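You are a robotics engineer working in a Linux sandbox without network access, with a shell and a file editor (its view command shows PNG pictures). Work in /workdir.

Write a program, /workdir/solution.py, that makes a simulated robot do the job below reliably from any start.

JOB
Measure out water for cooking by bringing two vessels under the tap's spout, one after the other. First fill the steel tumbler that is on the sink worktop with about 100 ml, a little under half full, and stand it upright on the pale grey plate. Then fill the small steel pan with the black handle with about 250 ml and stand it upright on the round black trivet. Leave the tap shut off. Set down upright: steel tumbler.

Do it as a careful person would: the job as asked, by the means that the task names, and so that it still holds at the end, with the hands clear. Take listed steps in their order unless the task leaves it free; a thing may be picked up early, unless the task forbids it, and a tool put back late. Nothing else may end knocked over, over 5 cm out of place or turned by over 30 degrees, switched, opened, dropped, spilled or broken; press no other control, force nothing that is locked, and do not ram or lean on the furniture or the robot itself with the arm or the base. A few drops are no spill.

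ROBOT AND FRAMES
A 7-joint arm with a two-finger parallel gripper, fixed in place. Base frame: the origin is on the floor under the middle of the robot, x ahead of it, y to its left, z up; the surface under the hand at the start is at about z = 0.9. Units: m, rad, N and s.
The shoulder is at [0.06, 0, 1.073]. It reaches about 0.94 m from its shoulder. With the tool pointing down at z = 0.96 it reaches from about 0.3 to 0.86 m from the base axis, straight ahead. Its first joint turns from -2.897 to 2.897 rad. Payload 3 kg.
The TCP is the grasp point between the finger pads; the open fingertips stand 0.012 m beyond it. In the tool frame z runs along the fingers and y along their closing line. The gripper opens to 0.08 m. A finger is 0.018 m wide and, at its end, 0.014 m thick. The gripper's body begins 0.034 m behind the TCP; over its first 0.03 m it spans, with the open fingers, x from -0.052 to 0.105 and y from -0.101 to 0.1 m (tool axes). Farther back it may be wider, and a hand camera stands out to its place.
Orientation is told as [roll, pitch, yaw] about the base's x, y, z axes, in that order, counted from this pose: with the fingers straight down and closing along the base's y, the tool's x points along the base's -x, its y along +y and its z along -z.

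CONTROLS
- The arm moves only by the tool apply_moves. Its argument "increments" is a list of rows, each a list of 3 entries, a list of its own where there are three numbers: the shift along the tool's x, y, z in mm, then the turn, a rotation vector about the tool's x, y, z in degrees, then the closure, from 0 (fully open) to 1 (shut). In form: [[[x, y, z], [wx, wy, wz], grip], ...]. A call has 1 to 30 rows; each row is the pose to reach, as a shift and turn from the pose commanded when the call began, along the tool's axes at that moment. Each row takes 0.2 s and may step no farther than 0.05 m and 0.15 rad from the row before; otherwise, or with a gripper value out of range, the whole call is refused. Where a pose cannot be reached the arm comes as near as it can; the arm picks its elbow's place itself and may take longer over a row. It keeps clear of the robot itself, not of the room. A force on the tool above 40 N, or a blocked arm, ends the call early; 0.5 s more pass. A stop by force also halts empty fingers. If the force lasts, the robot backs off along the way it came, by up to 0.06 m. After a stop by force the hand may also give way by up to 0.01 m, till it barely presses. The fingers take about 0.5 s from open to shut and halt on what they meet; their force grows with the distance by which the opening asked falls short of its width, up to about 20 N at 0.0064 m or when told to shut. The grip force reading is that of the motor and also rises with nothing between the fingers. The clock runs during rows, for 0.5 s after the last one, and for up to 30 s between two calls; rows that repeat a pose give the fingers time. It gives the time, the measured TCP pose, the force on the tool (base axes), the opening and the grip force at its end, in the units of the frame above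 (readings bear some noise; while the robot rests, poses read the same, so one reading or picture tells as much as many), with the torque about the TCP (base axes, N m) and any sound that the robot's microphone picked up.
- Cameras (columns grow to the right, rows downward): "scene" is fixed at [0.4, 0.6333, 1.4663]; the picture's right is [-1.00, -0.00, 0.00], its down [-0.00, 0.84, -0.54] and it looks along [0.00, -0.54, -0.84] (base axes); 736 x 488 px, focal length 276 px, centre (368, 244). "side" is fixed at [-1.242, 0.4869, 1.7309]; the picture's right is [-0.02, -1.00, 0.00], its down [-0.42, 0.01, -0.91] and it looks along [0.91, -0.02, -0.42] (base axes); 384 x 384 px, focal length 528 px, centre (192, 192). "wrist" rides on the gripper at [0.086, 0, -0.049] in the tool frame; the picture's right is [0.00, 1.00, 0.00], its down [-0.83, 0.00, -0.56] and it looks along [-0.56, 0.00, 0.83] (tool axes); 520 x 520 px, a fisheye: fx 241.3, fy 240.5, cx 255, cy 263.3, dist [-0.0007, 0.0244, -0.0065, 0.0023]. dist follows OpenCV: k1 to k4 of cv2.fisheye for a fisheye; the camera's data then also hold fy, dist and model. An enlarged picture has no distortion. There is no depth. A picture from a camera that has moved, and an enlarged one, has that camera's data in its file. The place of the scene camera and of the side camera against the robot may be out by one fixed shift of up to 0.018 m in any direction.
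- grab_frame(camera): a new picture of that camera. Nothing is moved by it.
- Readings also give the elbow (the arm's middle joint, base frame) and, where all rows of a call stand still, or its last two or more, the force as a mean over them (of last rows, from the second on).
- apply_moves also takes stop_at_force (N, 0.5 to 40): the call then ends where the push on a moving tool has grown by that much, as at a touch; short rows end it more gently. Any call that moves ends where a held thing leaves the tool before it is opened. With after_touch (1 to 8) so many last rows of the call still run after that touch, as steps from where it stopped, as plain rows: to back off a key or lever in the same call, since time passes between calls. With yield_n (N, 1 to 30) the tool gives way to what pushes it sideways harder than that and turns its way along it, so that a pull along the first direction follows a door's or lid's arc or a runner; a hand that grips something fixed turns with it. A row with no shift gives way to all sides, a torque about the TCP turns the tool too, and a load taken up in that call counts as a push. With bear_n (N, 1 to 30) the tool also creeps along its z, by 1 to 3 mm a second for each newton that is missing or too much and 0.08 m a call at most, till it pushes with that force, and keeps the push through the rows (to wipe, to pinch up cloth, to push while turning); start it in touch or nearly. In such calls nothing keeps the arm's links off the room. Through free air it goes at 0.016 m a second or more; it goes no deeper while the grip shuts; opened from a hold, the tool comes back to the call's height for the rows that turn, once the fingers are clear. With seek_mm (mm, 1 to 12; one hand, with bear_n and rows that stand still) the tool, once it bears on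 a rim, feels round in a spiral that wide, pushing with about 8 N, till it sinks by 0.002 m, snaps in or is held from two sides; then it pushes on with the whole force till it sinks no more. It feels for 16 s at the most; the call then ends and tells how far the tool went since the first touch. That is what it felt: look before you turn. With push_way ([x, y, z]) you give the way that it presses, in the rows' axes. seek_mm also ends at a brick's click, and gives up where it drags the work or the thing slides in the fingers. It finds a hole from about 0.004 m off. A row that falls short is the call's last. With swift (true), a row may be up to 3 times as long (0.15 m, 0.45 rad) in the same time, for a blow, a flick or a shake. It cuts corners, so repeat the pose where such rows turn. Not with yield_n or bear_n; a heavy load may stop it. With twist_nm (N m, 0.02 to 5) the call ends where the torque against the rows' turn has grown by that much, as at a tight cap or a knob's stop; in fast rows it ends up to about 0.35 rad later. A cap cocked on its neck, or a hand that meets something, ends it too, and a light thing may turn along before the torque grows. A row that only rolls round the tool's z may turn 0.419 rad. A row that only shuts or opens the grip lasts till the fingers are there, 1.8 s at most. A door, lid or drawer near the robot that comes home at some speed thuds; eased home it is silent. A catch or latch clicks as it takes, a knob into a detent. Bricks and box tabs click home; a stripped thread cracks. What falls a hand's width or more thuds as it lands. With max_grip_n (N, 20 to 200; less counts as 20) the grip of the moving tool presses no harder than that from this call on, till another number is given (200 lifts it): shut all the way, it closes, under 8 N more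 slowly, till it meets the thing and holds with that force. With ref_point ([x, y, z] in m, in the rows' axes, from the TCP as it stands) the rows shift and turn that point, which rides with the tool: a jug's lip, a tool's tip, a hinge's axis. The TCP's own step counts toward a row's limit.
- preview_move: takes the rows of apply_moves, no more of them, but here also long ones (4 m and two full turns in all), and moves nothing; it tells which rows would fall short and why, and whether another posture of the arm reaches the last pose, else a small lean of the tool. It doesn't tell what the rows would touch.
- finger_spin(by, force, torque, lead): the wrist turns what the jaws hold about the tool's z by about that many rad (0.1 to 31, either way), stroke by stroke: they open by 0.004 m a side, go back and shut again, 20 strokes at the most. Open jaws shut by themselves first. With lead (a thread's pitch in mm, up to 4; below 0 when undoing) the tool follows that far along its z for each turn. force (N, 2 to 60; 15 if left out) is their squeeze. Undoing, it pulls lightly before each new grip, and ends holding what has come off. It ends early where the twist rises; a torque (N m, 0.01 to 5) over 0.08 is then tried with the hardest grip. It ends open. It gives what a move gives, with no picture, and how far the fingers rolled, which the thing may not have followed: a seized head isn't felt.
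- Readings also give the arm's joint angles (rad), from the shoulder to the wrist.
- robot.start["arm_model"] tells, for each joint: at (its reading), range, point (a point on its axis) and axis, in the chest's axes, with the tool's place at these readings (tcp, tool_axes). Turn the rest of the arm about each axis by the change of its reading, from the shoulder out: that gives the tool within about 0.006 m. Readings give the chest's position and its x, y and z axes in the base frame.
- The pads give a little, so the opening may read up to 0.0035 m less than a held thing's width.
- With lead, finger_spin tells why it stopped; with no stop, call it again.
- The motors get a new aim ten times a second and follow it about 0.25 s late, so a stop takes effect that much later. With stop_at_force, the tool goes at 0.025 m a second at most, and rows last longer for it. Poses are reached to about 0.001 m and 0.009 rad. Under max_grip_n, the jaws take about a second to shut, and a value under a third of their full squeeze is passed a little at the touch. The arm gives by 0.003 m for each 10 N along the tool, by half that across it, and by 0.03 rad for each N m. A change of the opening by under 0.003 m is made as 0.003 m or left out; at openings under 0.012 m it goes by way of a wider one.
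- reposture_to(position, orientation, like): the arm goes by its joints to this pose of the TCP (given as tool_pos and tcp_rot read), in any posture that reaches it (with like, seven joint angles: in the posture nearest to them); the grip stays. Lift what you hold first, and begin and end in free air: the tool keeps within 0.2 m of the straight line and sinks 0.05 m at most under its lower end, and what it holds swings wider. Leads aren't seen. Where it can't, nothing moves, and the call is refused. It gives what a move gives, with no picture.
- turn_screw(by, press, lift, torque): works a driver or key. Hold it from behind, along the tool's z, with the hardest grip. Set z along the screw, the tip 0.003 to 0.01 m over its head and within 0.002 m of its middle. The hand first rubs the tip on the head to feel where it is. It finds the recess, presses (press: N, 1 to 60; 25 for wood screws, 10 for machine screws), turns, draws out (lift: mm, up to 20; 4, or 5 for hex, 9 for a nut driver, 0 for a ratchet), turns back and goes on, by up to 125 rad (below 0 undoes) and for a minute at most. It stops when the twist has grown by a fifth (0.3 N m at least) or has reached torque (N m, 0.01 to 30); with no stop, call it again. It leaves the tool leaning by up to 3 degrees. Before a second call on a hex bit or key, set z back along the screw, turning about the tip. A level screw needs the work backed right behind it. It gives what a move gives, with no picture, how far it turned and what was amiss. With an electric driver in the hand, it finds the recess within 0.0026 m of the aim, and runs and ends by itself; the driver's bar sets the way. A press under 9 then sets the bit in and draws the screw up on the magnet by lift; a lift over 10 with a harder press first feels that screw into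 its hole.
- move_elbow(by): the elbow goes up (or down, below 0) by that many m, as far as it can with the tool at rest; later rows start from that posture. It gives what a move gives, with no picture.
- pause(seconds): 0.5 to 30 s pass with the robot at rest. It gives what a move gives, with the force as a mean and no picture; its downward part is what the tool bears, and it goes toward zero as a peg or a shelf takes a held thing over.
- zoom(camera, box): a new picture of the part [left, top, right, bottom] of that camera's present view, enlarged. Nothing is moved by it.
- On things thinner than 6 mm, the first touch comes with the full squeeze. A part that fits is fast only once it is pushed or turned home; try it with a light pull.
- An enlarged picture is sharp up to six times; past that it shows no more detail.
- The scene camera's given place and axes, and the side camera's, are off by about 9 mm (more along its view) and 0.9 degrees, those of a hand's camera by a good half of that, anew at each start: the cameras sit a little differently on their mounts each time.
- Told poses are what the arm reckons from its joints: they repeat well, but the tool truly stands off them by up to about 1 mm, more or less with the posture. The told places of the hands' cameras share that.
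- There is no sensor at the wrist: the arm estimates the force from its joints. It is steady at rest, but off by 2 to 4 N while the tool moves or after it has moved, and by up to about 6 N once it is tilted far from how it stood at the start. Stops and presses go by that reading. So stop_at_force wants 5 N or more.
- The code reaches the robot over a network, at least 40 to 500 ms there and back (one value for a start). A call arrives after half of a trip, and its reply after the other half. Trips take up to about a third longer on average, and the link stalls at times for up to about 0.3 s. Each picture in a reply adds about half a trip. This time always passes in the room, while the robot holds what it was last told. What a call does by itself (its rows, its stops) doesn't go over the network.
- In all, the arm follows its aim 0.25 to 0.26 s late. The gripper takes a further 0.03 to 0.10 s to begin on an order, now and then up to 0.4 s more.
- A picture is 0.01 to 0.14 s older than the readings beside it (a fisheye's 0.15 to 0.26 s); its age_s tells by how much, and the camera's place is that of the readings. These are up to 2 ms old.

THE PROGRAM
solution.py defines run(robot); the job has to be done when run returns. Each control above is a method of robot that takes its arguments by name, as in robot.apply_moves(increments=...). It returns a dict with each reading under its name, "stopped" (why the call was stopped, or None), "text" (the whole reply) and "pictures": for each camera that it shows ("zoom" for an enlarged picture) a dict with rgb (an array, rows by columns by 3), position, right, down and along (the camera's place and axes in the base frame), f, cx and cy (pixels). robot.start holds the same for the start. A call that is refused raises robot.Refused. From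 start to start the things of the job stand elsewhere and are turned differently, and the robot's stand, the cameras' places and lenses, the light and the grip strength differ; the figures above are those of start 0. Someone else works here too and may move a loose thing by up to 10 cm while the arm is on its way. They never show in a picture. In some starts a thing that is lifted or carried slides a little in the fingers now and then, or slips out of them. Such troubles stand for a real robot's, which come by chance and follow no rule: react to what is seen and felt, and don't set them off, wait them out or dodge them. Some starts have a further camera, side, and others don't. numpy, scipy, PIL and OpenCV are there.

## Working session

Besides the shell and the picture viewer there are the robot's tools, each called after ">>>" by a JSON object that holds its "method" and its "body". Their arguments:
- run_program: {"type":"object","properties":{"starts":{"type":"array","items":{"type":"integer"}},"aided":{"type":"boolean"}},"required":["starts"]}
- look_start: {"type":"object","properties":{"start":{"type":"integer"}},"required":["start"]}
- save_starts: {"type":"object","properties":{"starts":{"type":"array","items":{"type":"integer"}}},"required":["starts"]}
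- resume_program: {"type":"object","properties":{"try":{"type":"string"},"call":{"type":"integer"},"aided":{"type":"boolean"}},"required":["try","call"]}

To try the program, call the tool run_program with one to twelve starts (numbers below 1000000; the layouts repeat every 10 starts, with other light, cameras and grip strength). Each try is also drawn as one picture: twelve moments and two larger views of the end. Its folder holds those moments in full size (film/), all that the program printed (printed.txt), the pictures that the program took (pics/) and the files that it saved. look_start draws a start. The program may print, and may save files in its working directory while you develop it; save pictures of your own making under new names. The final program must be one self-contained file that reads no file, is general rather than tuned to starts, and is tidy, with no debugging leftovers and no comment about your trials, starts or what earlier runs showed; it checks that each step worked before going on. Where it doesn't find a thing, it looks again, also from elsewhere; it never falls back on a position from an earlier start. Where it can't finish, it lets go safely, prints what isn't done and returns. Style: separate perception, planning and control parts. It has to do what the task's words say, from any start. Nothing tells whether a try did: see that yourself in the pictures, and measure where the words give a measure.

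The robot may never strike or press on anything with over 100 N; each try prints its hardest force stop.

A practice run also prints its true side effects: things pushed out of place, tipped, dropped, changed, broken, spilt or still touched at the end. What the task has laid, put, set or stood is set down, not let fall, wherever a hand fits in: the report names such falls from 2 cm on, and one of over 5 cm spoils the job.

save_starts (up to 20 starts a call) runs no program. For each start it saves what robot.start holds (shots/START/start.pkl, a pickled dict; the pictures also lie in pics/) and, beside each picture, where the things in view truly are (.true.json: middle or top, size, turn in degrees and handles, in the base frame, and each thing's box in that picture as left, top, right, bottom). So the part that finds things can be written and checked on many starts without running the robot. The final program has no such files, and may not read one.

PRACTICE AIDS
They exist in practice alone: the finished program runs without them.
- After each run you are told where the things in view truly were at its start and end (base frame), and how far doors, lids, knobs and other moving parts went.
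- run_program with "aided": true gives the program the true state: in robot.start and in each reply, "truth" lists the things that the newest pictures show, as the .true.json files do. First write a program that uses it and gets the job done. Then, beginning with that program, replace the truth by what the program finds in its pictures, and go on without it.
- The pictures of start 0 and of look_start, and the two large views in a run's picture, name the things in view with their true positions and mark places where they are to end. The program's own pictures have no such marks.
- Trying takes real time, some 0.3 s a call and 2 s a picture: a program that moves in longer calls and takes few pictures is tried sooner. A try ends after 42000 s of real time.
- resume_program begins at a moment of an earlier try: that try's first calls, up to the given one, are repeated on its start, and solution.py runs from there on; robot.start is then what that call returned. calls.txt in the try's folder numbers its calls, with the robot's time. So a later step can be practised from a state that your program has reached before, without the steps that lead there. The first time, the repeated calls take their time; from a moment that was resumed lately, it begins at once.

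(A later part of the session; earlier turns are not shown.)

View /workdir/v/wrist.png

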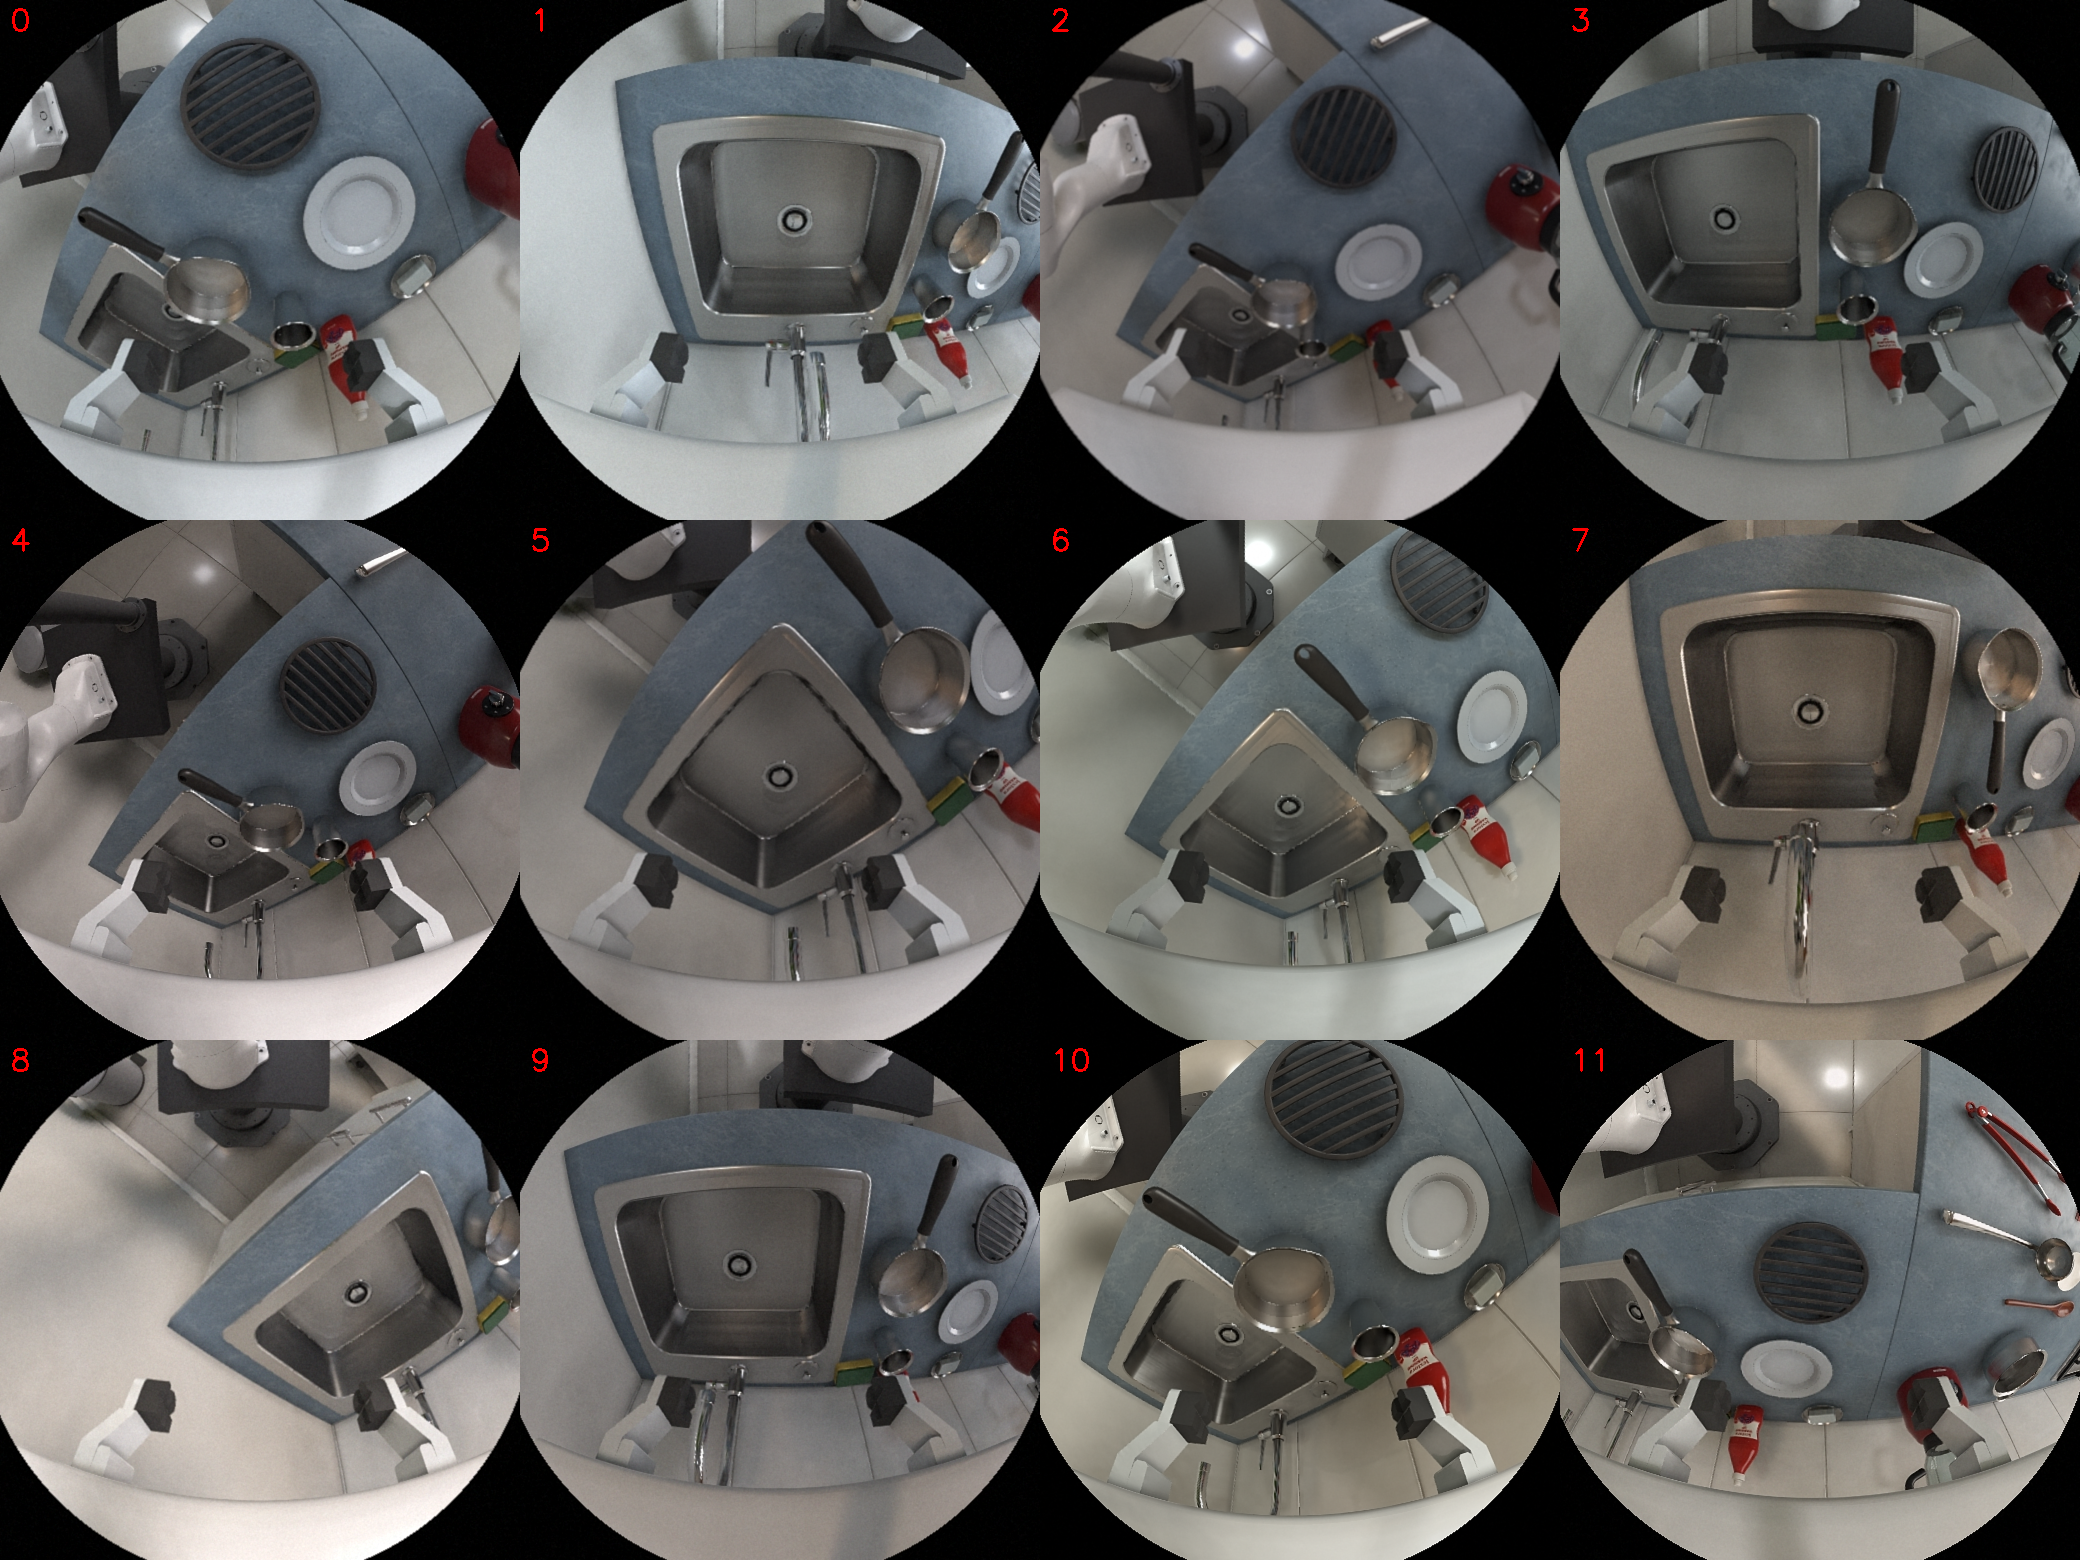

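```bash
cd /workdir; python3 -c "
import json,glob
for s in range(20):
    T={}
    for f in glob.glob(f'shots/{s}/pics/*.true.json'):
        for t in json.load(open(f))['things']: T[t['name']]=t
    print('--',s)
    for n,t in T.items(): 
        if s>1 and n in ('steel tumbler','side plate','milk pan','trivet','washing-up liquid'): print('   ',n,t['centre'],t['size'],t['yaw'],t.get('handles',''))
        elif s==1 or 'size' not in t: print('   ',{k:v for k,v in t.items() if k!='box'})
"
```

```text
-- 0
-- 1
    {'name': 'steel tumbler', 'centre': [0.646, 0.099, 0.947], 'size': [0.078, 0.076, 0.094], 'yaw': -148.0, 'tilt': 0, 'foot_top_z': [0.9, 0.994]}
    {'name': 'side plate', 'centre': [0.6, 0.33, 0.911], 'size': [0.196, 0.196, 0.022], 'yaw': -90.0, 'tilt': 0, 'foot_top_z': [0.9, 0.922]}
    {'name': 'milk pan', 'centre': [0.425, 0.143, 0.949], 'size': [0.288, 0.145, 0.098], 'yaw': 180.0, 'tilt': 0, 'foot_top_z': [0.9, 0.998], 'handles': [[0.34, 0.14, 0.976]]}
    {'name': 'trivet', 'centre': [0.375, 0.385, 0.909], 'size': [0.18, 0.18, 0.018], 'yaw': -99.0, 'tilt': 0, 'foot_top_z': [0.9, 0.918]}
    {'name': 'tap spout', 'centre': [0.71, -0.189, 1.172], 'handles': [[0.598, -0.189, 1.136]], 'moves': 'turns', 'axis': [0.0, 0.0, 1.0], 'pivot': [0.788, -0.189, 0.992], 'now': 0.0, 'shut_open': [0.0, 60.0]}
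    {'name': 'tap lever', 'centre': [0.788, -0.248, 0.972], 'handles': [[0.788, -0.254, 1.038]], 'moves': 'turns', 'axis': [0.0, -1.0, 0.0], 'pivot': [0.788, -0.235, 0.952], 'now': 0.0, 'shut_open': [0.0, 40.0]}
-- 2
    steel tumbler [0.451, 0.516, 0.947] [0.078, 0.076, 0.094] -142.0 
    side plate [0.261, 0.658, 0.911] [0.196, 0.196, 0.022] -45.0 
    milk pan [0.27, 0.402, 0.949] [0.288, 0.145, 0.098] -135.0 [[0.212, 0.339, 0.976]]
    trivet [0.009, 0.558, 0.909] [0.18, 0.18, 0.018] 162.0 
-- 3
    steel tumbler [0.653, 0.079, 0.947] [0.078, 0.076, 0.094] -28.0 
    side plate [0.6, 0.28, 0.911] [0.196, 0.196, 0.022] -90.0 
    milk pan [0.425, 0.093, 0.949] [0.288, 0.145, 0.098] 180.0 [[0.34, 0.09, 0.976]]
    trivet [0.386, 0.377, 0.909] [0.18, 0.18, 0.018] -3.0 
    {'name': 'tap spout', 'centre': [0.71, -0.239, 1.172], 'handles': [[0.598, -0.239, 1.136]], 'moves': 'turns', 'axis': [0.0, 0.0, 1.0], 'pivot': [0.788, -0.239, 0.992], 'now': 0.0, 'shut_open': [0.0, 60.0]}
-- 4
    steel tumbler [0.341, 0.62, 0.947] [0.078, 0.076, 0.094] 131.0 
    side plate [0.212, 0.733, 0.911] [0.196, 0.196, 0.022] -46.0 
    milk pan [0.234, 0.437, 0.949] [0.288, 0.145, 0.098] -135.0 [[0.177, 0.375, 0.976]]
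    trivet [0.017, 0.591, 0.909] [0.18, 0.18, 0.018] -130.0 
-- 5
    steel tumbler [0.433, 0.595, 0.947] [0.078, 0.076, 0.094] 133.0 
    side plate [0.261, 0.658, 0.911] [0.196, 0.196, 0.022] -45.0 
    milk pan [0.27, 0.402, 0.949] [0.288, 0.145, 0.098] -135.0 [[0.212, 0.339, 0.976]]
    trivet [0.003, 0.535, 0.909] [0.18, 0.18, 0.018] 32.0 
    {'name': 'tap spout', 'centre': [0.706, 0.369, 1.172], 'handles': [[0.627, 0.29, 1.136]], 'moves': 'turns', 'axis': [0.0, 0.0, 1.0], 'pivot': [0.761, 0.424, 0.992], 'now': 0.0, 'shut_open': [0.0, 60.0]}
-- 6
    steel tumbler [0.481, 0.621, 0.947] [0.078, 0.076, 0.094] 46.0 
    side plate [0.291, 0.719, 0.911] [0.196, 0.196, 0.022] 145.0 
    milk pan [0.305, 0.437, 0.949] [0.288, 0.145, 0.098] -135.0 [[0.247, 0.375, 0.976]]
    trivet [0.069, 0.554, 0.909] [0.18, 0.18, 0.018] -48.0 
-- 7
    steel tumbler [0.694, 0.105, 0.947] [0.078, 0.076, 0.094] 179.0 
    side plate [0.578, 0.341, 0.911] [0.196, 0.196, 0.022] -65.0 
    milk pan [0.49, 0.085, 0.949] [0.288, 0.145, 0.098] 5.0 [[0.575, 0.096, 0.976]]
    trivet [0.336, 0.377, 0.909] [0.18, 0.18, 0.018] 2.0 
    {'name': 'tap spout', 'centre': [0.71, -0.239, 1.172], 'handles': [[0.598, -0.239, 1.136]], 'moves': 'turns', 'axis': [0.0, 0.0, 1.0], 'pivot': [0.788, -0.239, 0.992], 'now': 0.0, 'shut_open': [0.0, 60.0]}
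    {'name': 'tap lever', 'centre': [0.788, -0.298, 0.972], 'handles': [[0.788, -0.304, 1.038]], 'moves': 'turns', 'axis': [0.0, -1.0, 0.0], 'pivot': [0.788, -0.285, 0.952], 'now': 0.0, 'shut_open': [0.0, 40.0]}
-- 8
    steel tumbler [0.45, 0.646, 0.947] [0.078, 0.076, 0.094] 96.0 
    side plate [0.261, 0.728, 0.911] [0.196, 0.196, 0.022] -45.0 
    milk pan [0.27, 0.473, 0.949] [0.288, 0.145, 0.098] -135.0 [[0.212, 0.41, 0.976]]
    trivet [0.021, 0.61, 0.909] [0.18, 0.18, 0.018] -122.0 
-- 9
    steel tumbler [0.67, 0.102, 0.947] [0.078, 0.076, 0.094] -151.0 
    side plate [0.604, 0.333, 0.911] [0.196, 0.196, 0.022] -91.0 
    milk pan [0.425, 0.093, 0.949] [0.288, 0.145, 0.098] 180.0 [[0.34, 0.09, 0.976]]
    trivet [0.376, 0.336, 0.909] [0.18, 0.18, 0.018] 78.0 
    {'name': 'tap spout', 'centre': [0.71, -0.239, 1.172], 'handles': [[0.598, -0.239, 1.136]], 'moves': 'turns', 'axis': [0.0, 0.0, 1.0], 'pivot': [0.788, -0.239, 0.992], 'now': 0.0, 'shut_open': [0.0, 60.0]}
-- 10
    steel tumbler [0.403, 0.591, 0.947] [0.078, 0.076, 0.094] -50.0 
    side plate [0.218, 0.697, 0.911] [0.196, 0.196, 0.022] 38.0 
    milk pan [0.27, 0.402, 0.949] [0.288, 0.145, 0.098] -135.0 [[0.212, 0.339, 0.976]]
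    trivet [0.062, 0.52, 0.909] [0.18, 0.18, 0.018] -58.0 
    washing-up liquid [0.481, 0.707, 1.012] [0.078, 0.05, 0.225] -45.0 
-- 11
    steel tumbler [0.646, 0.099, 0.947] [0.078, 0.076, 0.094] -148.0 
    side plate [0.6, 0.33, 0.911] [0.196, 0.196, 0.022] -90.0 
    milk pan [0.425, 0.143, 0.949] [0.288, 0.145, 0.098] 180.0 [[0.34, 0.14, 0.976]]
    trivet [0.375, 0.385, 0.909] [0.18, 0.18, 0.018] -99.0 
-- 12
    steel tumbler [0.451, 0.516, 0.947] [0.078, 0.076, 0.094] -142.0 
    side plate [0.261, 0.658, 0.911] [0.196, 0.196, 0.022] -45.0 
    milk pan [0.27, 0.402, 0.949] [0.288, 0.145, 0.098] -135.0 [[0.212, 0.339, 0.976]]
    trivet [0.009, 0.558, 0.909] [0.18, 0.18, 0.018] 162.0 
    {'name': 'tap spout', 'centre': [0.706, 0.369, 1.172], 'handles': [[0.627, 0.29, 1.136]], 'moves': 'turns', 'axis': [0.0, 0.0, 1.0], 'pivot': [0.761, 0.424, 0.992], 'now': 0.0, 'shut_open': [0.0, 60.0]}
-- 13
    steel tumbler [0.653, 0.079, 0.947] [0.078, 0.076, 0.094] -28.0 
    side plate [0.6, 0.28, 0.911] [0.196, 0.196, 0.022] -90.0 
    milk pan [0.425, 0.093, 0.949] [0.288, 0.145, 0.098] 180.0 [[0.34, 0.09, 0.976]]
    trivet [0.386, 0.377, 0.909] [0.18, 0.18, 0.018] -3.0 
-- 14
    steel tumbler [0.341, 0.62, 0.947] [0.078, 0.076, 0.094] 131.0 
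    side plate [0.212, 0.733, 0.911] [0.196, 0.196, 0.022] -46.0 
    milk pan [0.234, 0.437, 0.949] [0.288, 0.145, 0.098] -135.0 [[0.177, 0.375, 0.976]]
    trivet [0.017, 0.591, 0.909] [0.18, 0.18, 0.018] -130.0 
    {'name': 'tap spout', 'centre': [0.671, 0.404, 1.172], 'handles': [[0.591, 0.325, 1.136]], 'moves': 'turns', 'axis': [0.0, 0.0, 1.0], 'pivot': [0.726, 0.46, 0.992], 'now': 0.0, 'shut_open': [0.0, 60.0]}
-- 15
    steel tumbler [0.433, 0.595, 0.947] [0.078, 0.076, 0.094] 133.0 
    side plate [0.261, 0.658, 0.911] [0.196, 0.196, 0.022] -45.0 
    milk pan [0.27, 0.402, 0.949] [0.288, 0.145, 0.098] -135.0 [[0.212, 0.339, 0.976]]
    trivet [0.003, 0.535, 0.909] [0.18, 0.18, 0.018] 32.0 
-- 16
    steel tumbler [0.481, 0.621, 0.947] [0.078, 0.076, 0.094] 46.0 
    side plate [0.29, 0.719, 0.911] [0.196, 0.196, 0.022] 145.0 
    milk pan [0.305, 0.438, 0.949] [0.288, 0.145, 0.098] -135.0 [[0.247, 0.375, 0.976]]
    trivet [0.069, 0.554, 0.909] [0.18, 0.18, 0.018] -48.0 
-- 17
    steel tumbler [0.694, 0.105, 0.947] [0.078, 0.076, 0.094] 179.0 
    side plate [0.578, 0.341, 0.911] [0.196, 0.196, 0.022] -65.0 
    milk pan [0.49, 0.086, 0.949] [0.288, 0.145, 0.098] 5.0 [[0.575, 0.096, 0.976]]
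    trivet [0.336, 0.377, 0.909] [0.18, 0.18, 0.018] 2.0 
    {'name': 'tap spout', 'centre': [0.71, -0.239, 1.172], 'handles': [[0.598, -0.239, 1.136]], 'moves': 'turns', 'axis': [0.0, 0.0, 1.0], 'pivot': [0.788, -0.239, 0.992], 'now': 0.0, 'shut_open': [0.0, 60.0]}
    {'name': 'tap lever', 'centre': [0.788, -0.298, 0.972], 'handles': [[0.788, -0.304, 1.038]], 'moves': 'turns', 'axis': [0.0, -1.0, 0.0], 'pivot': [0.788, -0.285, 0.952], 'now': 0.0, 'shut_open': [0.0, 40.0]}
-- 18
    steel tumbler [0.45, 0.646, 0.947] [0.078, 0.076, 0.094] 96.0 
    side plate [0.261, 0.728, 0.911] [0.196, 0.196, 0.022] -45.0 
    milk pan [0.27, 0.473, 0.949] [0.288, 0.145, 0.098] -135.0 [[0.212, 0.41, 0.976]]
    trivet [0.021, 0.61, 0.909] [0.18, 0.18, 0.018] -122.0 
-- 19
    steel tumbler [0.67, 0.102, 0.947] [0.078, 0.076, 0.094] -151.0 
    side plate [0.604, 0.333, 0.911] [0.196, 0.196, 0.022] -91.0 
    milk pan [0.425, 0.093, 0.949] [0.288, 0.145, 0.098] 180.0 [[0.34, 0.09, 0.976]]
    trivet [0.376, 0.336, 0.909] [0.18, 0.18, 0.018] 78.0 
    {'name': 'tap spout', 'centre': [0.71, -0.239, 1.172], 'handles': [[0.598, -0.239, 1.136]], 'moves': 'turns', 'axis': [0.0, 0.0, 1.0], 'pivot': [0.788, -0.239, 0.992], 'now': 0.0, 'shut_open': [0.0, 60.0]}
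```

>>> {"method": "look_start", "body": {"start": 1}}

```text
time_s: 0.0
tool_pos: [0.4211, -0.2422, 1.227]
tcp_rot: [0.0, -0.001, 0.0]
wrist_force: [0.0, 0.0, 0.0]
ft_torque: [0.0, 0.0, 0.0]
grip_width: 0.0799
finger_force: 0.0
joint angles: [-0.508, -0.393, -0.066, 2.079, -0.024, 1.454, -0.569]
elbow: [0.018, 0.0169, 1.396]
chest position: [-0.0001, -0.0001, 1.0729]
chest axes: [[1.0, -0.0002, 0.0], [0.0002, 1.0, 0.0], [0.0, 0.0, 1.0]]
pictures: runs/002_start1/pics/000_scene.png, runs/002_start1/pics/000_wrist.png, runs/002_start1/pics/000_side.png
```

View /workdir/runs/002_start1/pics/000_scene.png

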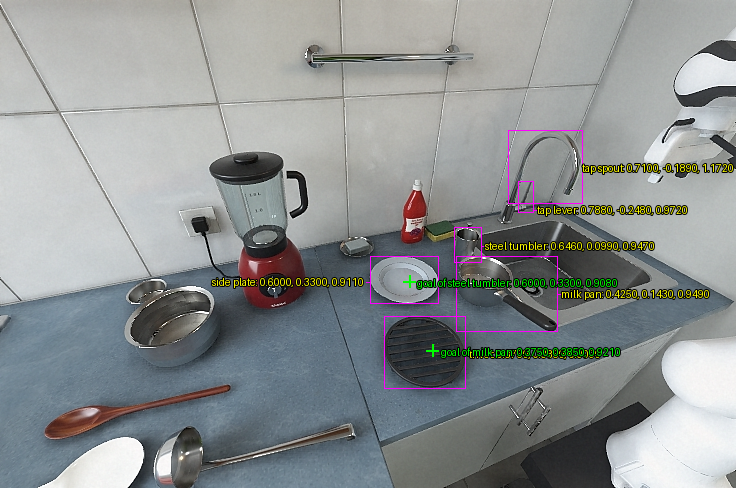

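View /workdir/runs/002_start1/pics/000_side.png

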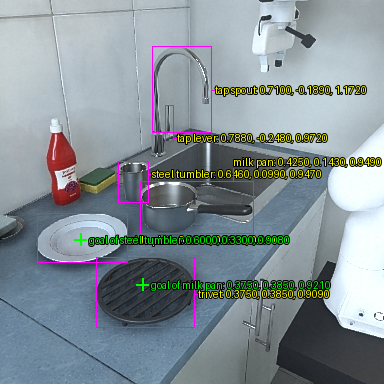

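```bash
cd /workdir; python3 -c "
import pickle,numpy as np,cv2
ims=[]
for s in range(12):
    d=pickle.load(open(f'shots/{s}/start.pkl','rb'))
    im=d['pictures']['side']['rgb'][:,:,::-1].copy()
    cv2.putText(im,str(s),(10,30),0,1,(0,0,255),2)
    ims.append(im)
    print(s,d['pictures']['side']['position'],d['pictures']['wrist']['position']-np.array(d['tool_pos']),d['pictures']['wrist']['along'],d['pictures']['wrist']['f'],d['pictures']['wrist']['cx'],d['pictures']['wrist']['cy'],d['pictures']['wrist']['dist'],d['pictures']['wrist']['rgb'].shape)
cv2.imwrite(f'v/side.png',np.vstack([np.hstack(ims[i:i+4]) for i in (0,4,8)]))
"
```

```text
0 [-1.242   0.4869  1.7309] [-0.0863  0.0002  0.048 ] [ 5.637e-01  2.000e-04 -8.260e-01] 241.3 255.0 263.3 [-0.0007  0.0244 -0.0065  0.0023] (520, 520, 3)
1 [-0.007   0.8231  1.4115] [-0.0859  0.0006  0.048 ] [ 0.5629  0.0011 -0.8265] 241.3 255.0 263.3 [-0.0007  0.0244 -0.0065  0.0023] (520, 520, 3)
2 [-0.5254  0.8933  1.2782] [-0.0862 -0.0009  0.0479] [ 5.615e-01  1.000e-04 -8.275e-01] 241.3 255.0 263.3 [-0.0007  0.0244 -0.0065  0.0023] (520, 520, 3)
3 [0.4729 0.968  1.3453] [-0.086   0.0003  0.0482] [ 5.640e-01 -5.000e-04 -8.258e-01] 241.3 255.0 263.3 [-0.0007  0.0244 -0.0065  0.0023] (520, 520, 3)
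4 [-0.5982  1.272   1.4305] [-0.0851  0.0009  0.0492] [ 0.5533 -0.004  -0.833 ] 241.3 255.0 263.3 [-0.0007  0.0244 -0.0065  0.0023] (520, 520, 3)
5 [-0.6019  0.3581  1.4455] [-0.0854  0.      0.0482] [ 0.5614 -0.001  -0.8275] 241.3 255.0 263.3 [-0.0007  0.0244 -0.0065  0.0023] (520, 520, 3)
6 [-0.5368  1.2651  1.5138] [-0.0856 -0.0004  0.0482] [ 5.625e-01  1.000e-04 -8.268e-01] 241.3 255.0 263.3 [-0.0007  0.0244 -0.0065  0.0023] (520, 520, 3)
7 [0.0846 1.2487 1.4914] [-0.0857 -0.0008  0.0478] [ 0.5622 -0.0014 -0.827 ] 241.3 255.0 263.3 [-0.0007  0.0244 -0.0065  0.0023] (520, 520, 3)
8 [-0.434   0.9777  1.3832] [-0.086  -0.001   0.0478] [ 5.632e-01  6.000e-04 -8.263e-01] 241.3 255.0 263.3 [-0.0007  0.0244 -0.0065  0.0023] (520, 520, 3)
9 [0.3366 0.8993 1.4516] [-0.0855 -0.0002  0.0482] [ 5.613e-01 -7.000e-04 -8.276e-01] 241.3 255.0 263.3 [-0.0007  0.0244 -0.0065  0.0023] (520, 520, 3)
10 [-0.3388  0.9796  1.4116] [-0.0863 -0.0006  0.0483] [ 5.632e-01  6.000e-04 -8.263e-01] 241.3 255.0 263.3 [-0.0007  0.0244 -0.0065  0.0023] (520, 520, 3)
11 [0.2232 0.9474 1.3467] [-0.0861  0.0008  0.0483] [ 5.609e-01  4.000e-04 -8.278e-01] 241.3 255.0 263.3 [-0.0007  0.0244 -0.0065  0.0023] (520, 520, 3)
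```

View /workdir/v/side.png

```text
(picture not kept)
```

```bash
mkdir -p /workdir/dev && cd /workdir/dev && cat > lib0.py <<'EOF'
import numpy as np, cv2, pickle, json
from scipy.spatial.transform import Rotation as Rot
R0=np.diag([-1.,1.,-1.])
def rpy2R(r): return Rot.from_euler('xyz',r).as_matrix()@R0
def R2rpy(R): return Rot.from_matrix(R@R0).as_euler('xyz')
def Rz(a): return Rot.from_euler('z',a).as_matrix()
def toolR(heading,tilt,spin=0.):
    """fingers lean by tilt from straight down toward heading; spin 0: camera on the low/near side"""
    return Rz(heading)@Rot.from_euler('y',-tilt).as_matrix()@R0@Rz(spin)
class Arm:
    def __init__(s,robot):
        s.r=robot; s.last=robot.start; s.grip=1-min(1,robot.start['grip_width']/0.08); s.sync(); s.log=[]
    def sync(s):
        s.p=np.array(s.last['tool_pos'],float); s.R=rpy2R(s.last['tcp_rot'])
    def note(s,tag,o):
        print(tag,'t',o.get('time_s'),'p',o.get('tool_pos'),'r',o.get('tcp_rot'),'F',o.get('wrist_force'),'T',o.get('ft_torque'),'w',o.get('grip_width'),o.get('finger_force'),'q',o.get('joint angles'),'stop',o.get('stopped'))
    def rows(s,poses,**kw):
        inc=[]
        for p,R,g in poses:
            inc.append([(s.R.T@(p-s.p)*1000).tolist(),np.degrees(Rot.from_matrix(s.R.T@R).as_rotvec()).tolist(),float(g)])
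        o=s.r.apply_moves(increments=inc,**kw); s.last=o; s.grip=poses[-1][2]
        if o['stopped']: s.sync(); print('STOPPED',o['text'])
        else: s.p,s.R=np.array(poses[-1][0],float),poses[-1][1]
        return o
    def move(s,p=None,R=None,g=None,v=0.15,w=0.6,hold=0,tag='move',**kw):
        p=s.p if p is None else np.array(p,float); R=s.R if R is None else R; g=s.grip if g is None else g
        rv=Rot.from_matrix(s.R.T@R).as_rotvec()
        n=int(max(1,np.ceil(np.linalg.norm(p-s.p)/(v*0.2)),np.ceil(np.linalg.norm(rv)/(w*0.2))))
        P=[(s.p+(p-s.p)*i/n,s.R@Rot.from_rotvec(rv*i/n).as_matrix(),g) for i in range(1,n+1)]
        P+=[P[-1]]*hold
        for i in range(0,len(P),30):
            o=s.rows(P[i:i+30],**kw)
            if o['stopped']: break
        s.note(tag,o); return o
    def repost(s,p,R,like=None):
        kw={} if like is None else dict(like=[float(x) for x in like])
        o=s.r.reposture_to(position=[float(x) for x in p],orientation=R2rpy(R).tolist(),**kw); s.last=o; s.sync(); s.note('repost',o); return o
    def save(s,name,o):
        pickle.dump(o,open(name+'.pkl','wb')); return o
def project(cam,P):
    d=np.asarray(P,float)-cam['position']; x=d@np.asarray(cam['right']); y=d@np.asarray(cam['down']); z=d@np.asarray(cam['along'])
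    if cam.get('model')=='fisheye':
        r=np.hypot(x,y)+1e-12; t=np.arctan2(r,z); k=cam['dist']; t2=t*t
        td=t*(1+t2*(k[0]+t2*(k[1]+t2*(k[2]+t2*k[3]))))
        return np.stack([cam['cx']+cam['f']*td*x/r,cam['cy']+cam['fy']*td*y/r],-1)
    return np.stack([cam['cx']+cam['f']*x/z,cam['cy']+cam.get('fy',cam['f'])*y/z],-1)
def zoom_at(robot,cam,name,P,half):
    c=project(cam,P); H,W=cam['rgb'].shape[:2]
    x=int(np.clip(c[0],half,W-half)); y=int(np.clip(c[1],half,H-half))
    return robot.zoom(camera=name,box=[x-half,y-half,x+half,y+half])
EOF
cat > e1.py <<'EOF'
def run(robot):
    a=Arm(robot); st=robot.start
    print(json.dumps(st.get('truth')))
    for cam in ('side','scene'):
        c=st['pictures'][cam]
        for nm,P,h in (('tum',[0.646,0.099,0.947],32),('pan',[0.425,0.143,0.949],70),('lev',[0.788,-0.23,0.99],40)):
            o=a.save(f'{cam}_{nm}',zoom_at(robot,c,cam,P,h))
    print(o['text']); print({k:v for k,v in o['pictures']['zoom'].items() if k!='rgb'})
    o=a.move([0.45,-0.24,1.15],toolR(0,0.3)); print(o['text'],list(o['pictures']),list(o))
    o=a.save('w1',robot.grab_frame(camera='wrist')); print(o['text'])
    c=o['pictures']['wrist']
    o=a.save('w1z',zoom_at(robot,c,'wrist',[0.788,-0.22,0.99],70))
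    print({k:v for k,v in o['pictures']['zoom'].items() if k!='rgb'})
    for i in range(6): a.note('pause',robot.pause(seconds=1.0))
    for i in range(3): a.note('pause',robot.pause(seconds=0.5))
    o=a.move([0.45,-0.05,1.15],toolR(0,0.0))
    for i in range(3): a.note('pause',robot.pause(seconds=1.0))
    a.save('w2',robot.grab_frame(camera='wrist'))
    o=a.move([0.55,0.1,1.12],toolR(0,0.0))
    for i in range(3): a.note('pause',robot.pause(seconds=1.0))
    o=a.save('w3',robot.grab_frame(camera='wrist'))
    a.save('w3z',zoom_at(robot,o['pictures']['wrist'],'wrist',[0.646,0.099,0.96],90))
    print(json.dumps(o.get('truth')))
EOF
cat lib0.py e1.py > ../solution.py
```

```text
(no output)
```

>>> {"method": "run_program", "body": {"starts": [1], "aided": true}}

```text
start 1: the program ran to its end; ended at 40 s after 29 calls; force stops 0; side effects: none; picture: runs/003_start1/film.png
truly, at the start (base frame, m): steel tumbler middle [0.646, 0.099, 0.947], turned -148.0 degrees; side plate middle [0.6, 0.33, 0.911], turned -90.0 degrees; milk pan middle [0.425, 0.143, 0.949], turned 180.0 degrees; trivet middle [0.375, 0.385, 0.909], turned -99.0 degrees; tap spout middle [0.71, -0.189, 1.172], turned to 0.0 degrees (shut 0.0, open 60.0); tap lever middle [0.788, -0.248, 0.972], turned to 0.0 degrees (shut 0.0, open 40.0)
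truly, at the end (base frame, m): steel tumbler middle [0.646, 0.099, 0.947], turned -148.0 degrees; side plate middle [0.6, 0.33, 0.911], turned -90.0 degrees; milk pan middle [0.425, 0.143, 0.949], turned 180.0 degrees; trivet middle [0.375, 0.385, 0.909], turned -99.0 degrees; washing-up liquid middle [0.79, 0.21, 1.012], turned -90.0 degrees; sponge middle [0.785, 0.1, 0.918]; tap spout middle [0.71, -0.189, 1.172], turned to 0.0 degrees (shut 0.0, open 60.0); plug middle [0.782, -0.02, 0.916], turned -90.0 degrees; dish-wash bar middle [0.795, 0.41, 0.915], turned -82.0 degrees; tap lever middle [0.788, -0.248, 0.972], turned to 0.0 degrees (shut 0.0, open 40.0)
truly, parts that move: tap spout turns from 0 (shut) to 60 (open) degrees: 0 at the start, 0 to 0 on the way, 0 at the end; tap lever turns from 0 (shut) to 40 (open) degrees: 0 at the start, 0 to 0 on the way, 0 at the end
-0.002] F [0.7, 1.2, -0.9] T [-0.15, -0.12, -0.06] w 0.0799 0.0 q [-0.374, -0.538, 0.204, 2.384, 0.11, 1.286, -0.225] stop None
move t 32.8 p [0.5492, 0.1009, 1.1209] r [-0.002, 0.002, -0.004] F [0.2, 0.4, 0.2] T [-0.11, -0.19, -0.07] w 0.0799 0.1 q [-0.281, -0.197, 0.454, 2.14, 0.093, 1.183, 0.133] stop None
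pause t 34.6 p [0.5489, 0.1004, 1.1208] r [0.001, 0.0, -0.002] F [0.2, 0.2, 0.0] T [-0.02, -0.21, -0.01] w 0.0799 0.0 q [-0.281, -0.201, 0.452, 2.142, 0.094, 1.182, 0.129] stop None
pause t 36.5 p [0.5489, 0.1004, 1.1208] r [0.001, 0.0, -0.002] F [0.1, 0.2, 0.0] T [-0.02, -0.22, -0.02] w 0.0799 0.1 q [-0.281, -0.201, 0.452, 2.142, 0.094, 1.182, 0.129] stop None
pause t 38.4 p [0.5489, 0.1004, 1.1208] r [0.001, 0.0, -0.002] F [0.1, 0.2, 0.0] T [-0.02, -0.21, -0.02] w 0.0799 0.1 q [-0.281, -0.201, 0.452, 2.142, 0.094, 1.182, 0.129] stop None
[{"name": "steel tumbler", "centre": [0.646, 0.099, 0.947], "size": [0.078, 0.076, 0.094], "yaw": -148.0, "tilt": 0, "foot_top_z": [0.9, 0.994]}, {"name": "side plate", "centre": [0.6, 0.33, 0.911], "size": [0.196, 0.196, 0.022], "yaw": -90.0, "tilt": 0, "foot_top_z": [0.9, 0.922]}, {"name": "milk pan", "centre": [0.425, 0.143, 0.949], "size": [0.288, 0.145, 0.098], "yaw": 180.0, "tilt": 0, "foot_top_z": [0.9, 0.998], "handles": [[0.34, 0.14, 0.976]]}, {"name": "trivet", "centre": [0.375, 0.385, 0.909], "size": [0.18, 0.18, 0.018], "yaw": -99.0, "tilt": 0, "foot_top_z": [0.9, 0.918]}, {"name": "washing-up liquid", "centre": [0.79, 0.21, 1.012], "size": [0.078, 0.05, 0.225], "yaw": -90.0, "tilt": 0, "foot_top_z": [0.9, 1.125]}, {"name": "sponge", "centre": [0.785, 0.1, 0.918], "corners": [[0.819, 0.058, 0.906], [0.811, 0.148, 0.929], [0.751, 0.143, 0.929], [0.759, 0.053, 0.906]], "top_z": 0.935}, {"name": "tap spout", "centre": [0.71, -0.189, 1.172], "handles": [[0.598, -0.189, 1.136]], "moves": "turns", "axis": [0.0, 0.0, 1.0], "pivot": [0.788, -0.189, 0.992], "now": 0.0, "shut_open": [0.0, 60.0]}, {"name": "plug", "centre": [0.782, -0.02, 0.916], "size": [0.068, 0.068, 0.027], "yaw": -90.0, "tilt": 0, "foot_top_z": [0.902, 0.929], "handles":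 [[0.782, -0.02, 0.925]]}, {"name": "dish-wash bar", "centre": [0.795, 0.41, 0.915], "size": [0.072, 0.048, 0.022], "yaw": -82.0, "tilt": 0, "foot_top_z": [0.904, 0.926]}, {"name": "tap lever", "centre": [0.788, -0.248, 0.972], "handles": [[0.788, -0.254, 1.038]], "moves": "turns", "axis": [0.0, -1.0, 0.0], "pivot": [0.788, -0.235, 0.952], "now": 0.0, "shut_open": [0.0, 40.0]}]
```

```bash
cd /workdir/runs/003_start1; ls -R . | head -80; cut -c1-260 printed.txt; cat calls.txt | cut -c1-200
```

```text
.:
calls.txt
film
film.png
pics
printed.txt
scene_lev.pkl
scene_pan.pkl
scene_tum.pkl
side_lev.pkl
side_pan.pkl
side_tum.pkl
solution.py
w1.pkl
w1z.pkl
w2.pkl
w3.pkl
w3z.pkl

./film:
00_0s.png
01_5s.png
02_5s.png
03_12s.png
04_17s.png
05_17s.png
06_24s.png
07_24s.png
08_30s.png
09_37s.png
10_37s.png
11_40s.png

./pics:
000_scene.json
000_scene.png
000_side.json
000_side.png
000_wrist.json
000_wrist.png
001_zoom.json
001_zoom.png
002_zoom.json
002_zoom.png
003_zoom.json
003_zoom.png
004_zoom.json
004_zoom.png
005_zoom.json
005_zoom.png
006_zoom.json
006_zoom.png
008_wrist.json
008_wrist.png
010_zoom.json
010_zoom.png
028_wrist.json
028_wrist.png
034_wrist.json
034_wrist.png
035_zoom.json
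035_zoom.png
[{"name": "steel tumbler", "centre": [0.646, 0.099, 0.947], "size": [0.078, 0.076, 0.094], "yaw": -148.0, "tilt": 0, "foot_top_z": [0.9, 0.994]}, {"name": "side plate", "centre": [0.6, 0.33, 0.911], "size": [0.196, 0.196, 0.022], "yaw": -90.0, "tilt": 0, "foot
6.10 times; it has an f, cx and cy of its own
{'position': array([0.0737, 0.6417, 1.4745]), 'right': array([-0.3323, -0.9432,  0.    ]), 'down': array([-0.5434,  0.1914, -0.8173]), 'along': array([ 0.7709, -0.2716, -0.5762]), 'f': 1787.0, 'cx': -608.0, 'cy': 512.4, 'age_s': 0.043}
move t 4.9 p [0.4491, -0.2396, 1.1497] r [0.0, -0.295, 0.002] F [0.2, 0.5, -0.9] T [-0.35, -0.23, 0.06] w 0.0799 0.0 q [-0.463, -0.463, -0.126, 2.409, 0.129, 0.948, -0.648] stop None
time_s: 4.9
tool_pos: [0.4491, -0.2396, 1.1497]
tcp_rot: [0.0, -0.295, 0.002]
wrist_force: [0.2, 0.5, -0.9]
ft_torque: [-0.35, -0.23, 0.06]
grip_width: 0.0799
finger_force: 0.0
joint angles: [-0.463, -0.463, -0.126, 2.409, 0.129, 0.948, -0.648]
elbow: [-0.005, 0.021, 1.3918]
joints allow a turn about the tool's z of: [3.316, -3.84]
chest position: [-0.0002, -0.0001, 1.0729]
chest axes: [[1.0, 0.0, 0.0001], [0.0, 1.0, 0.0], [-0.0001, 0.0, 1.0]] [] ['stopped', 'text', 'time_s', 'tool_pos', 'tcp_rot', 'wrist_force', 'ft_torque', 'grip_width', 'finger_force', 'joint angles', 'elbow', "joints allow a turn about the tool's z of", 'ches
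taken
{'position': array([ 0.353 , -0.2389,  1.1706]), 'right': array([-1.3e-03,  1.0e+00, -8.0e-04]), 'down': array([0.6267, 0.0014, 0.7793]), 'along': array([ 7.793e-01,  5.000e-04, -6.267e-01]), 'f': 765.2, 'cx': 224.5, 'cy': 7.5, 'age_s': 0.227}
pause t 8.0 p [0.4492, -0.2397, 1.1498] r [0.0, -0.297, 0.002] F [0.3, 0.6, -1.2] T [-0.35, -0.25, 0.08] w 0.0799 0.0 q [-0.463, -0.463, -0.126, 2.409, 0.129, 0.948, -0.648] stop None
pause t 9.9 p [0.4492, -0.2397, 1.1497] r [0.0, -0.297, 0.002] F [0.3, 0.6, -1.3] T [-0.34, -0.25, 0.07] w 0.0799 0.1 q [-0.463, -0.463, -0.126, 2.409, 0.129, 0.948, -0.648] stop None
pause t 11.8 p [0.4492, -0.2397, 1.1497] r [0.0, -0.297, 0.002] F [0.3, 0.6, -1.3] T [-0.33, -0.24, 0.08] w 0.0799 0.0 q [-0.464, -0.463, -0.126, 2.409, 0.129, 0.948, -0.648] stop None
pause t 13.7 p [0.4492, -0.2397, 1.1498] r [0.0, -0.297, 0.002] F [0.2, 0.6, -1.2] T [-0.34, -0.25, 0.06] w 0.0799 0.0 q [-0.464, -0.463, -0.126, 2.409, 0.129, 0.948, -0.648] stop None
pause t 15.6 p [0.4492, -0.2397, 1.1498] r [0.0, -0.297, 0.002] F [0.3, 0.6, -1.2] T [-0.34, -0.25, 0.07] w 0.0799 0.1 q [-0.464, -0.463, -0.126, 2.409, 0.129, 0.948, -0.648] stop None
pause t 17.5 p [0.4492, -0.2397, 1.1498] r [0.0, -0.297, 0.002] F [0.3, 0.5, -1.2] T [-0.33, -0.25, 0.08] w 0.0799 0.0 q [-0.464, -0.463, -0.126, 2.409, 0.129, 0.948, -0.648] stop None
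pause t 18.9 p [0.4492, -0.2397, 1.1498] r [-0.002, -0.297, 0.002] F [0.2, 0.6, -1.2] T [-0.33, -0.25, 0.07] w 0.0799 0.0 q [-0.464, -0.463, -0.126, 2.409, 0.129, 0.948, -0.648] stop None
pause t 20.3 p [0.4492, -0.2397, 1.1497] r [0.0, -0.297, 0.002] F [0.3, 0.6, -1.2] T [-0.32, -0.24, 0.07] w 0.0799 0.0 q [-0.463, -0.463, -0.126, 2.409, 0.129, 0.948, -0.648] stop None
pause t 21.7 p [0.4492, -0.2397, 1.1497] r [0.0, -0.297, 0.002] F [0.3, 0.6, -1.2] T [-0.33, -0.26, 0.07] w 0.0799 0.1 q [-0.464, -0.463, -0.126, 2.409, 0.129, 0.948, -0.648] stop None
move t 24.0 p [0.4492, -0.0495, 1.1502] r [-0.002, -0.002, -0.003] F [0.3, 0.6, -0.3] T [-0.12, -0.16, -0.05] w 0.0799 0.0 q [-0.374, -0.539, 0.206, 2.386, 0.108, 1.286, -0.223] stop None
pause t 26.0 p [0.4493, -0.0498, 1.15] r [0.002, 0.0, -0.002] F [0.7, 1.2, -0.9] T [-0.15, -0.13, -0.07] w 0.0799 0.0 q [-0.374, -0.538, 0.204, 2.384, 0.11, 1.286, -0.225] stop None
pause t 27.9 p [0.4493, -0.0498, 1.15] r [0.002, 0.0, -0.002] F [0.8, 1.2, -0.9] T [-0.16, -0.12, -0.08] w 0.0799 0.0 q [-0.374, -0.538, 0.204, 2.384, 0.11, 1.286, -0.225] stop None
pause t 29.8 p [0.4493, -0.0498, 1.15] r [0.002, 0.0, -0.002] F [0.7, 1.2, -0.9] T [-0.15, -0.12, -0.06] w 0.0799 0.0 q [-0.374, -0.538, 0.204, 2.384, 0.11, 1.286, -0.225] stop None
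move t 32.8 p [0.5492, 0.1009, 1.1209] r [-0.002, 0.002, -0.004] F [0.2, 0.4, 0.2] T [-0.11, -0.19, -0.07] w 0.0799 0.1 q [-0.281, -0.197, 0.454, 2.14, 0.093, 1.183, 0.133] stop None
pause t 34.6 p [0.5489, 0.1004, 1.1208] r [0.001, 0.0, -0.002] F [0.2, 0.2, 0.0] T [-0.02, -0.21, -0.01] w 0.0799 0.0 q [-0.281, -0.201, 0.452, 2.142, 0.094, 1.182, 0.129] stop None
pause t 36.5 p [0.5489, 0.1004, 1.1208] r [0.001, 0.0, -0.002] F [0.1, 0.2, 0.0] T [-0.02, -0.22, -0.02] w 0.0799 0.1 q [-0.281, -0.201, 0.452, 2.142, 0.094, 1.182, 0.129] stop None
pause t 38.4 p [0.5489, 0.1004, 1.1208] r [0.001, 0.0, -0.002] F [0.1, 0.2, 0.0] T [-0.02, -0.21, -0.02] w 0.0799 0.1 q [-0.281, -0.201, 0.452, 2.142, 0.094, 1.182, 0.129] stop None
[{"name": "steel tumbler", "centre": [0.646, 0.099, 0.947], "size": [0.078, 0.076, 0.094], "yaw": -148.0, "tilt": 0, "foot_top_z": [0.9, 0.994]}, {"name": "side plate", "centre": [0.6, 0.33, 0.911], "size": [0.196, 0.196, 0.022], "yaw": -90.0, "tilt": 0, "foot
1 0.2 s zoom
2 0.8 s zoom
3 1.4 s zoom
4 2.0 s zoom
5 2.6 s zoom
6 3.2 s zoom
7 4.9 s apply_moves
8 5.3 s grab_frame
9 5.9 s zoom
10 8.0 s pause
11 9.9 s pause
12 11.8 s pause
13 13.7 s pause
14 15.6 s pause
15 17.5 s pause
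16 18.9 s pause
17 20.3 s pause
18 21.7 s pause
19 24.0 s apply_moves
20 26.0 s pause
21 27.9 s pause
22 29.8 s pause
23 30.2 s grab_frame
24 32.8 s apply_moves
25 34.6 s pause
26 36.5 s pause
27 38.4 s pause
28 38.8 s grab_frame
29 39.4 s zoom
```

```bash
cd /workdir/runs/003_start1; cat > /workdir/dev/mont.py <<'EOF'
import sys,cv2,numpy as np
out=sys.argv[1]; cols=int(sys.argv[2]); H=int(sys.argv[3]); ims=[]
for f in sys.argv[4:]:
    im=cv2.imread(f); im=cv2.resize(im,(int(im.shape[1]*H/im.shape[0]),H),interpolation=cv2.INTER_AREA if im.shape[0]>H else cv2.INTER_CUBIC)
    cv2.putText(im,'/'.join(f.split('/')[-3:]).replace('pics/','').replace('.png',''),(4,16),0,0.5,(0,255,255),1); ims.append(im)
W=max(i.shape[1] for i in ims)
ims=[np.pad(i,((0,0),(0,W-i.shape[1]),(0,0))) for i in ims]
while len(ims)%cols: ims.append(np.zeros_like(ims[0]))
cv2.imwrite(out,np.vstack([np.hstack(ims[i:i+cols]) for i in range(0,len(ims),cols)]))
EOF
python3 /workdir/dev/mont.py /workdir/v/m.png 3 500 pics/001_zoom.png pics/002_zoom.png pics/003_zoom.png pics/008_wrist.png pics/010_zoom.png pics/035_zoom.png; python3 -c "
import cv2,glob
for f in sorted(glob.glob('pics/*zoom.png')): print(f,cv2.imread(f).shape)"
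```

```text
pics/001_zoom.png (384, 384, 3)
pics/002_zoom.png (384, 384, 3)
pics/003_zoom.png (384, 384, 3)
pics/004_zoom.png (488, 736, 3)
pics/005_zoom.png (488, 736, 3)
pics/006_zoom.png (488, 736, 3)
pics/010_zoom.png (520, 520, 3)
pics/035_zoom.png (520, 520, 3)
```

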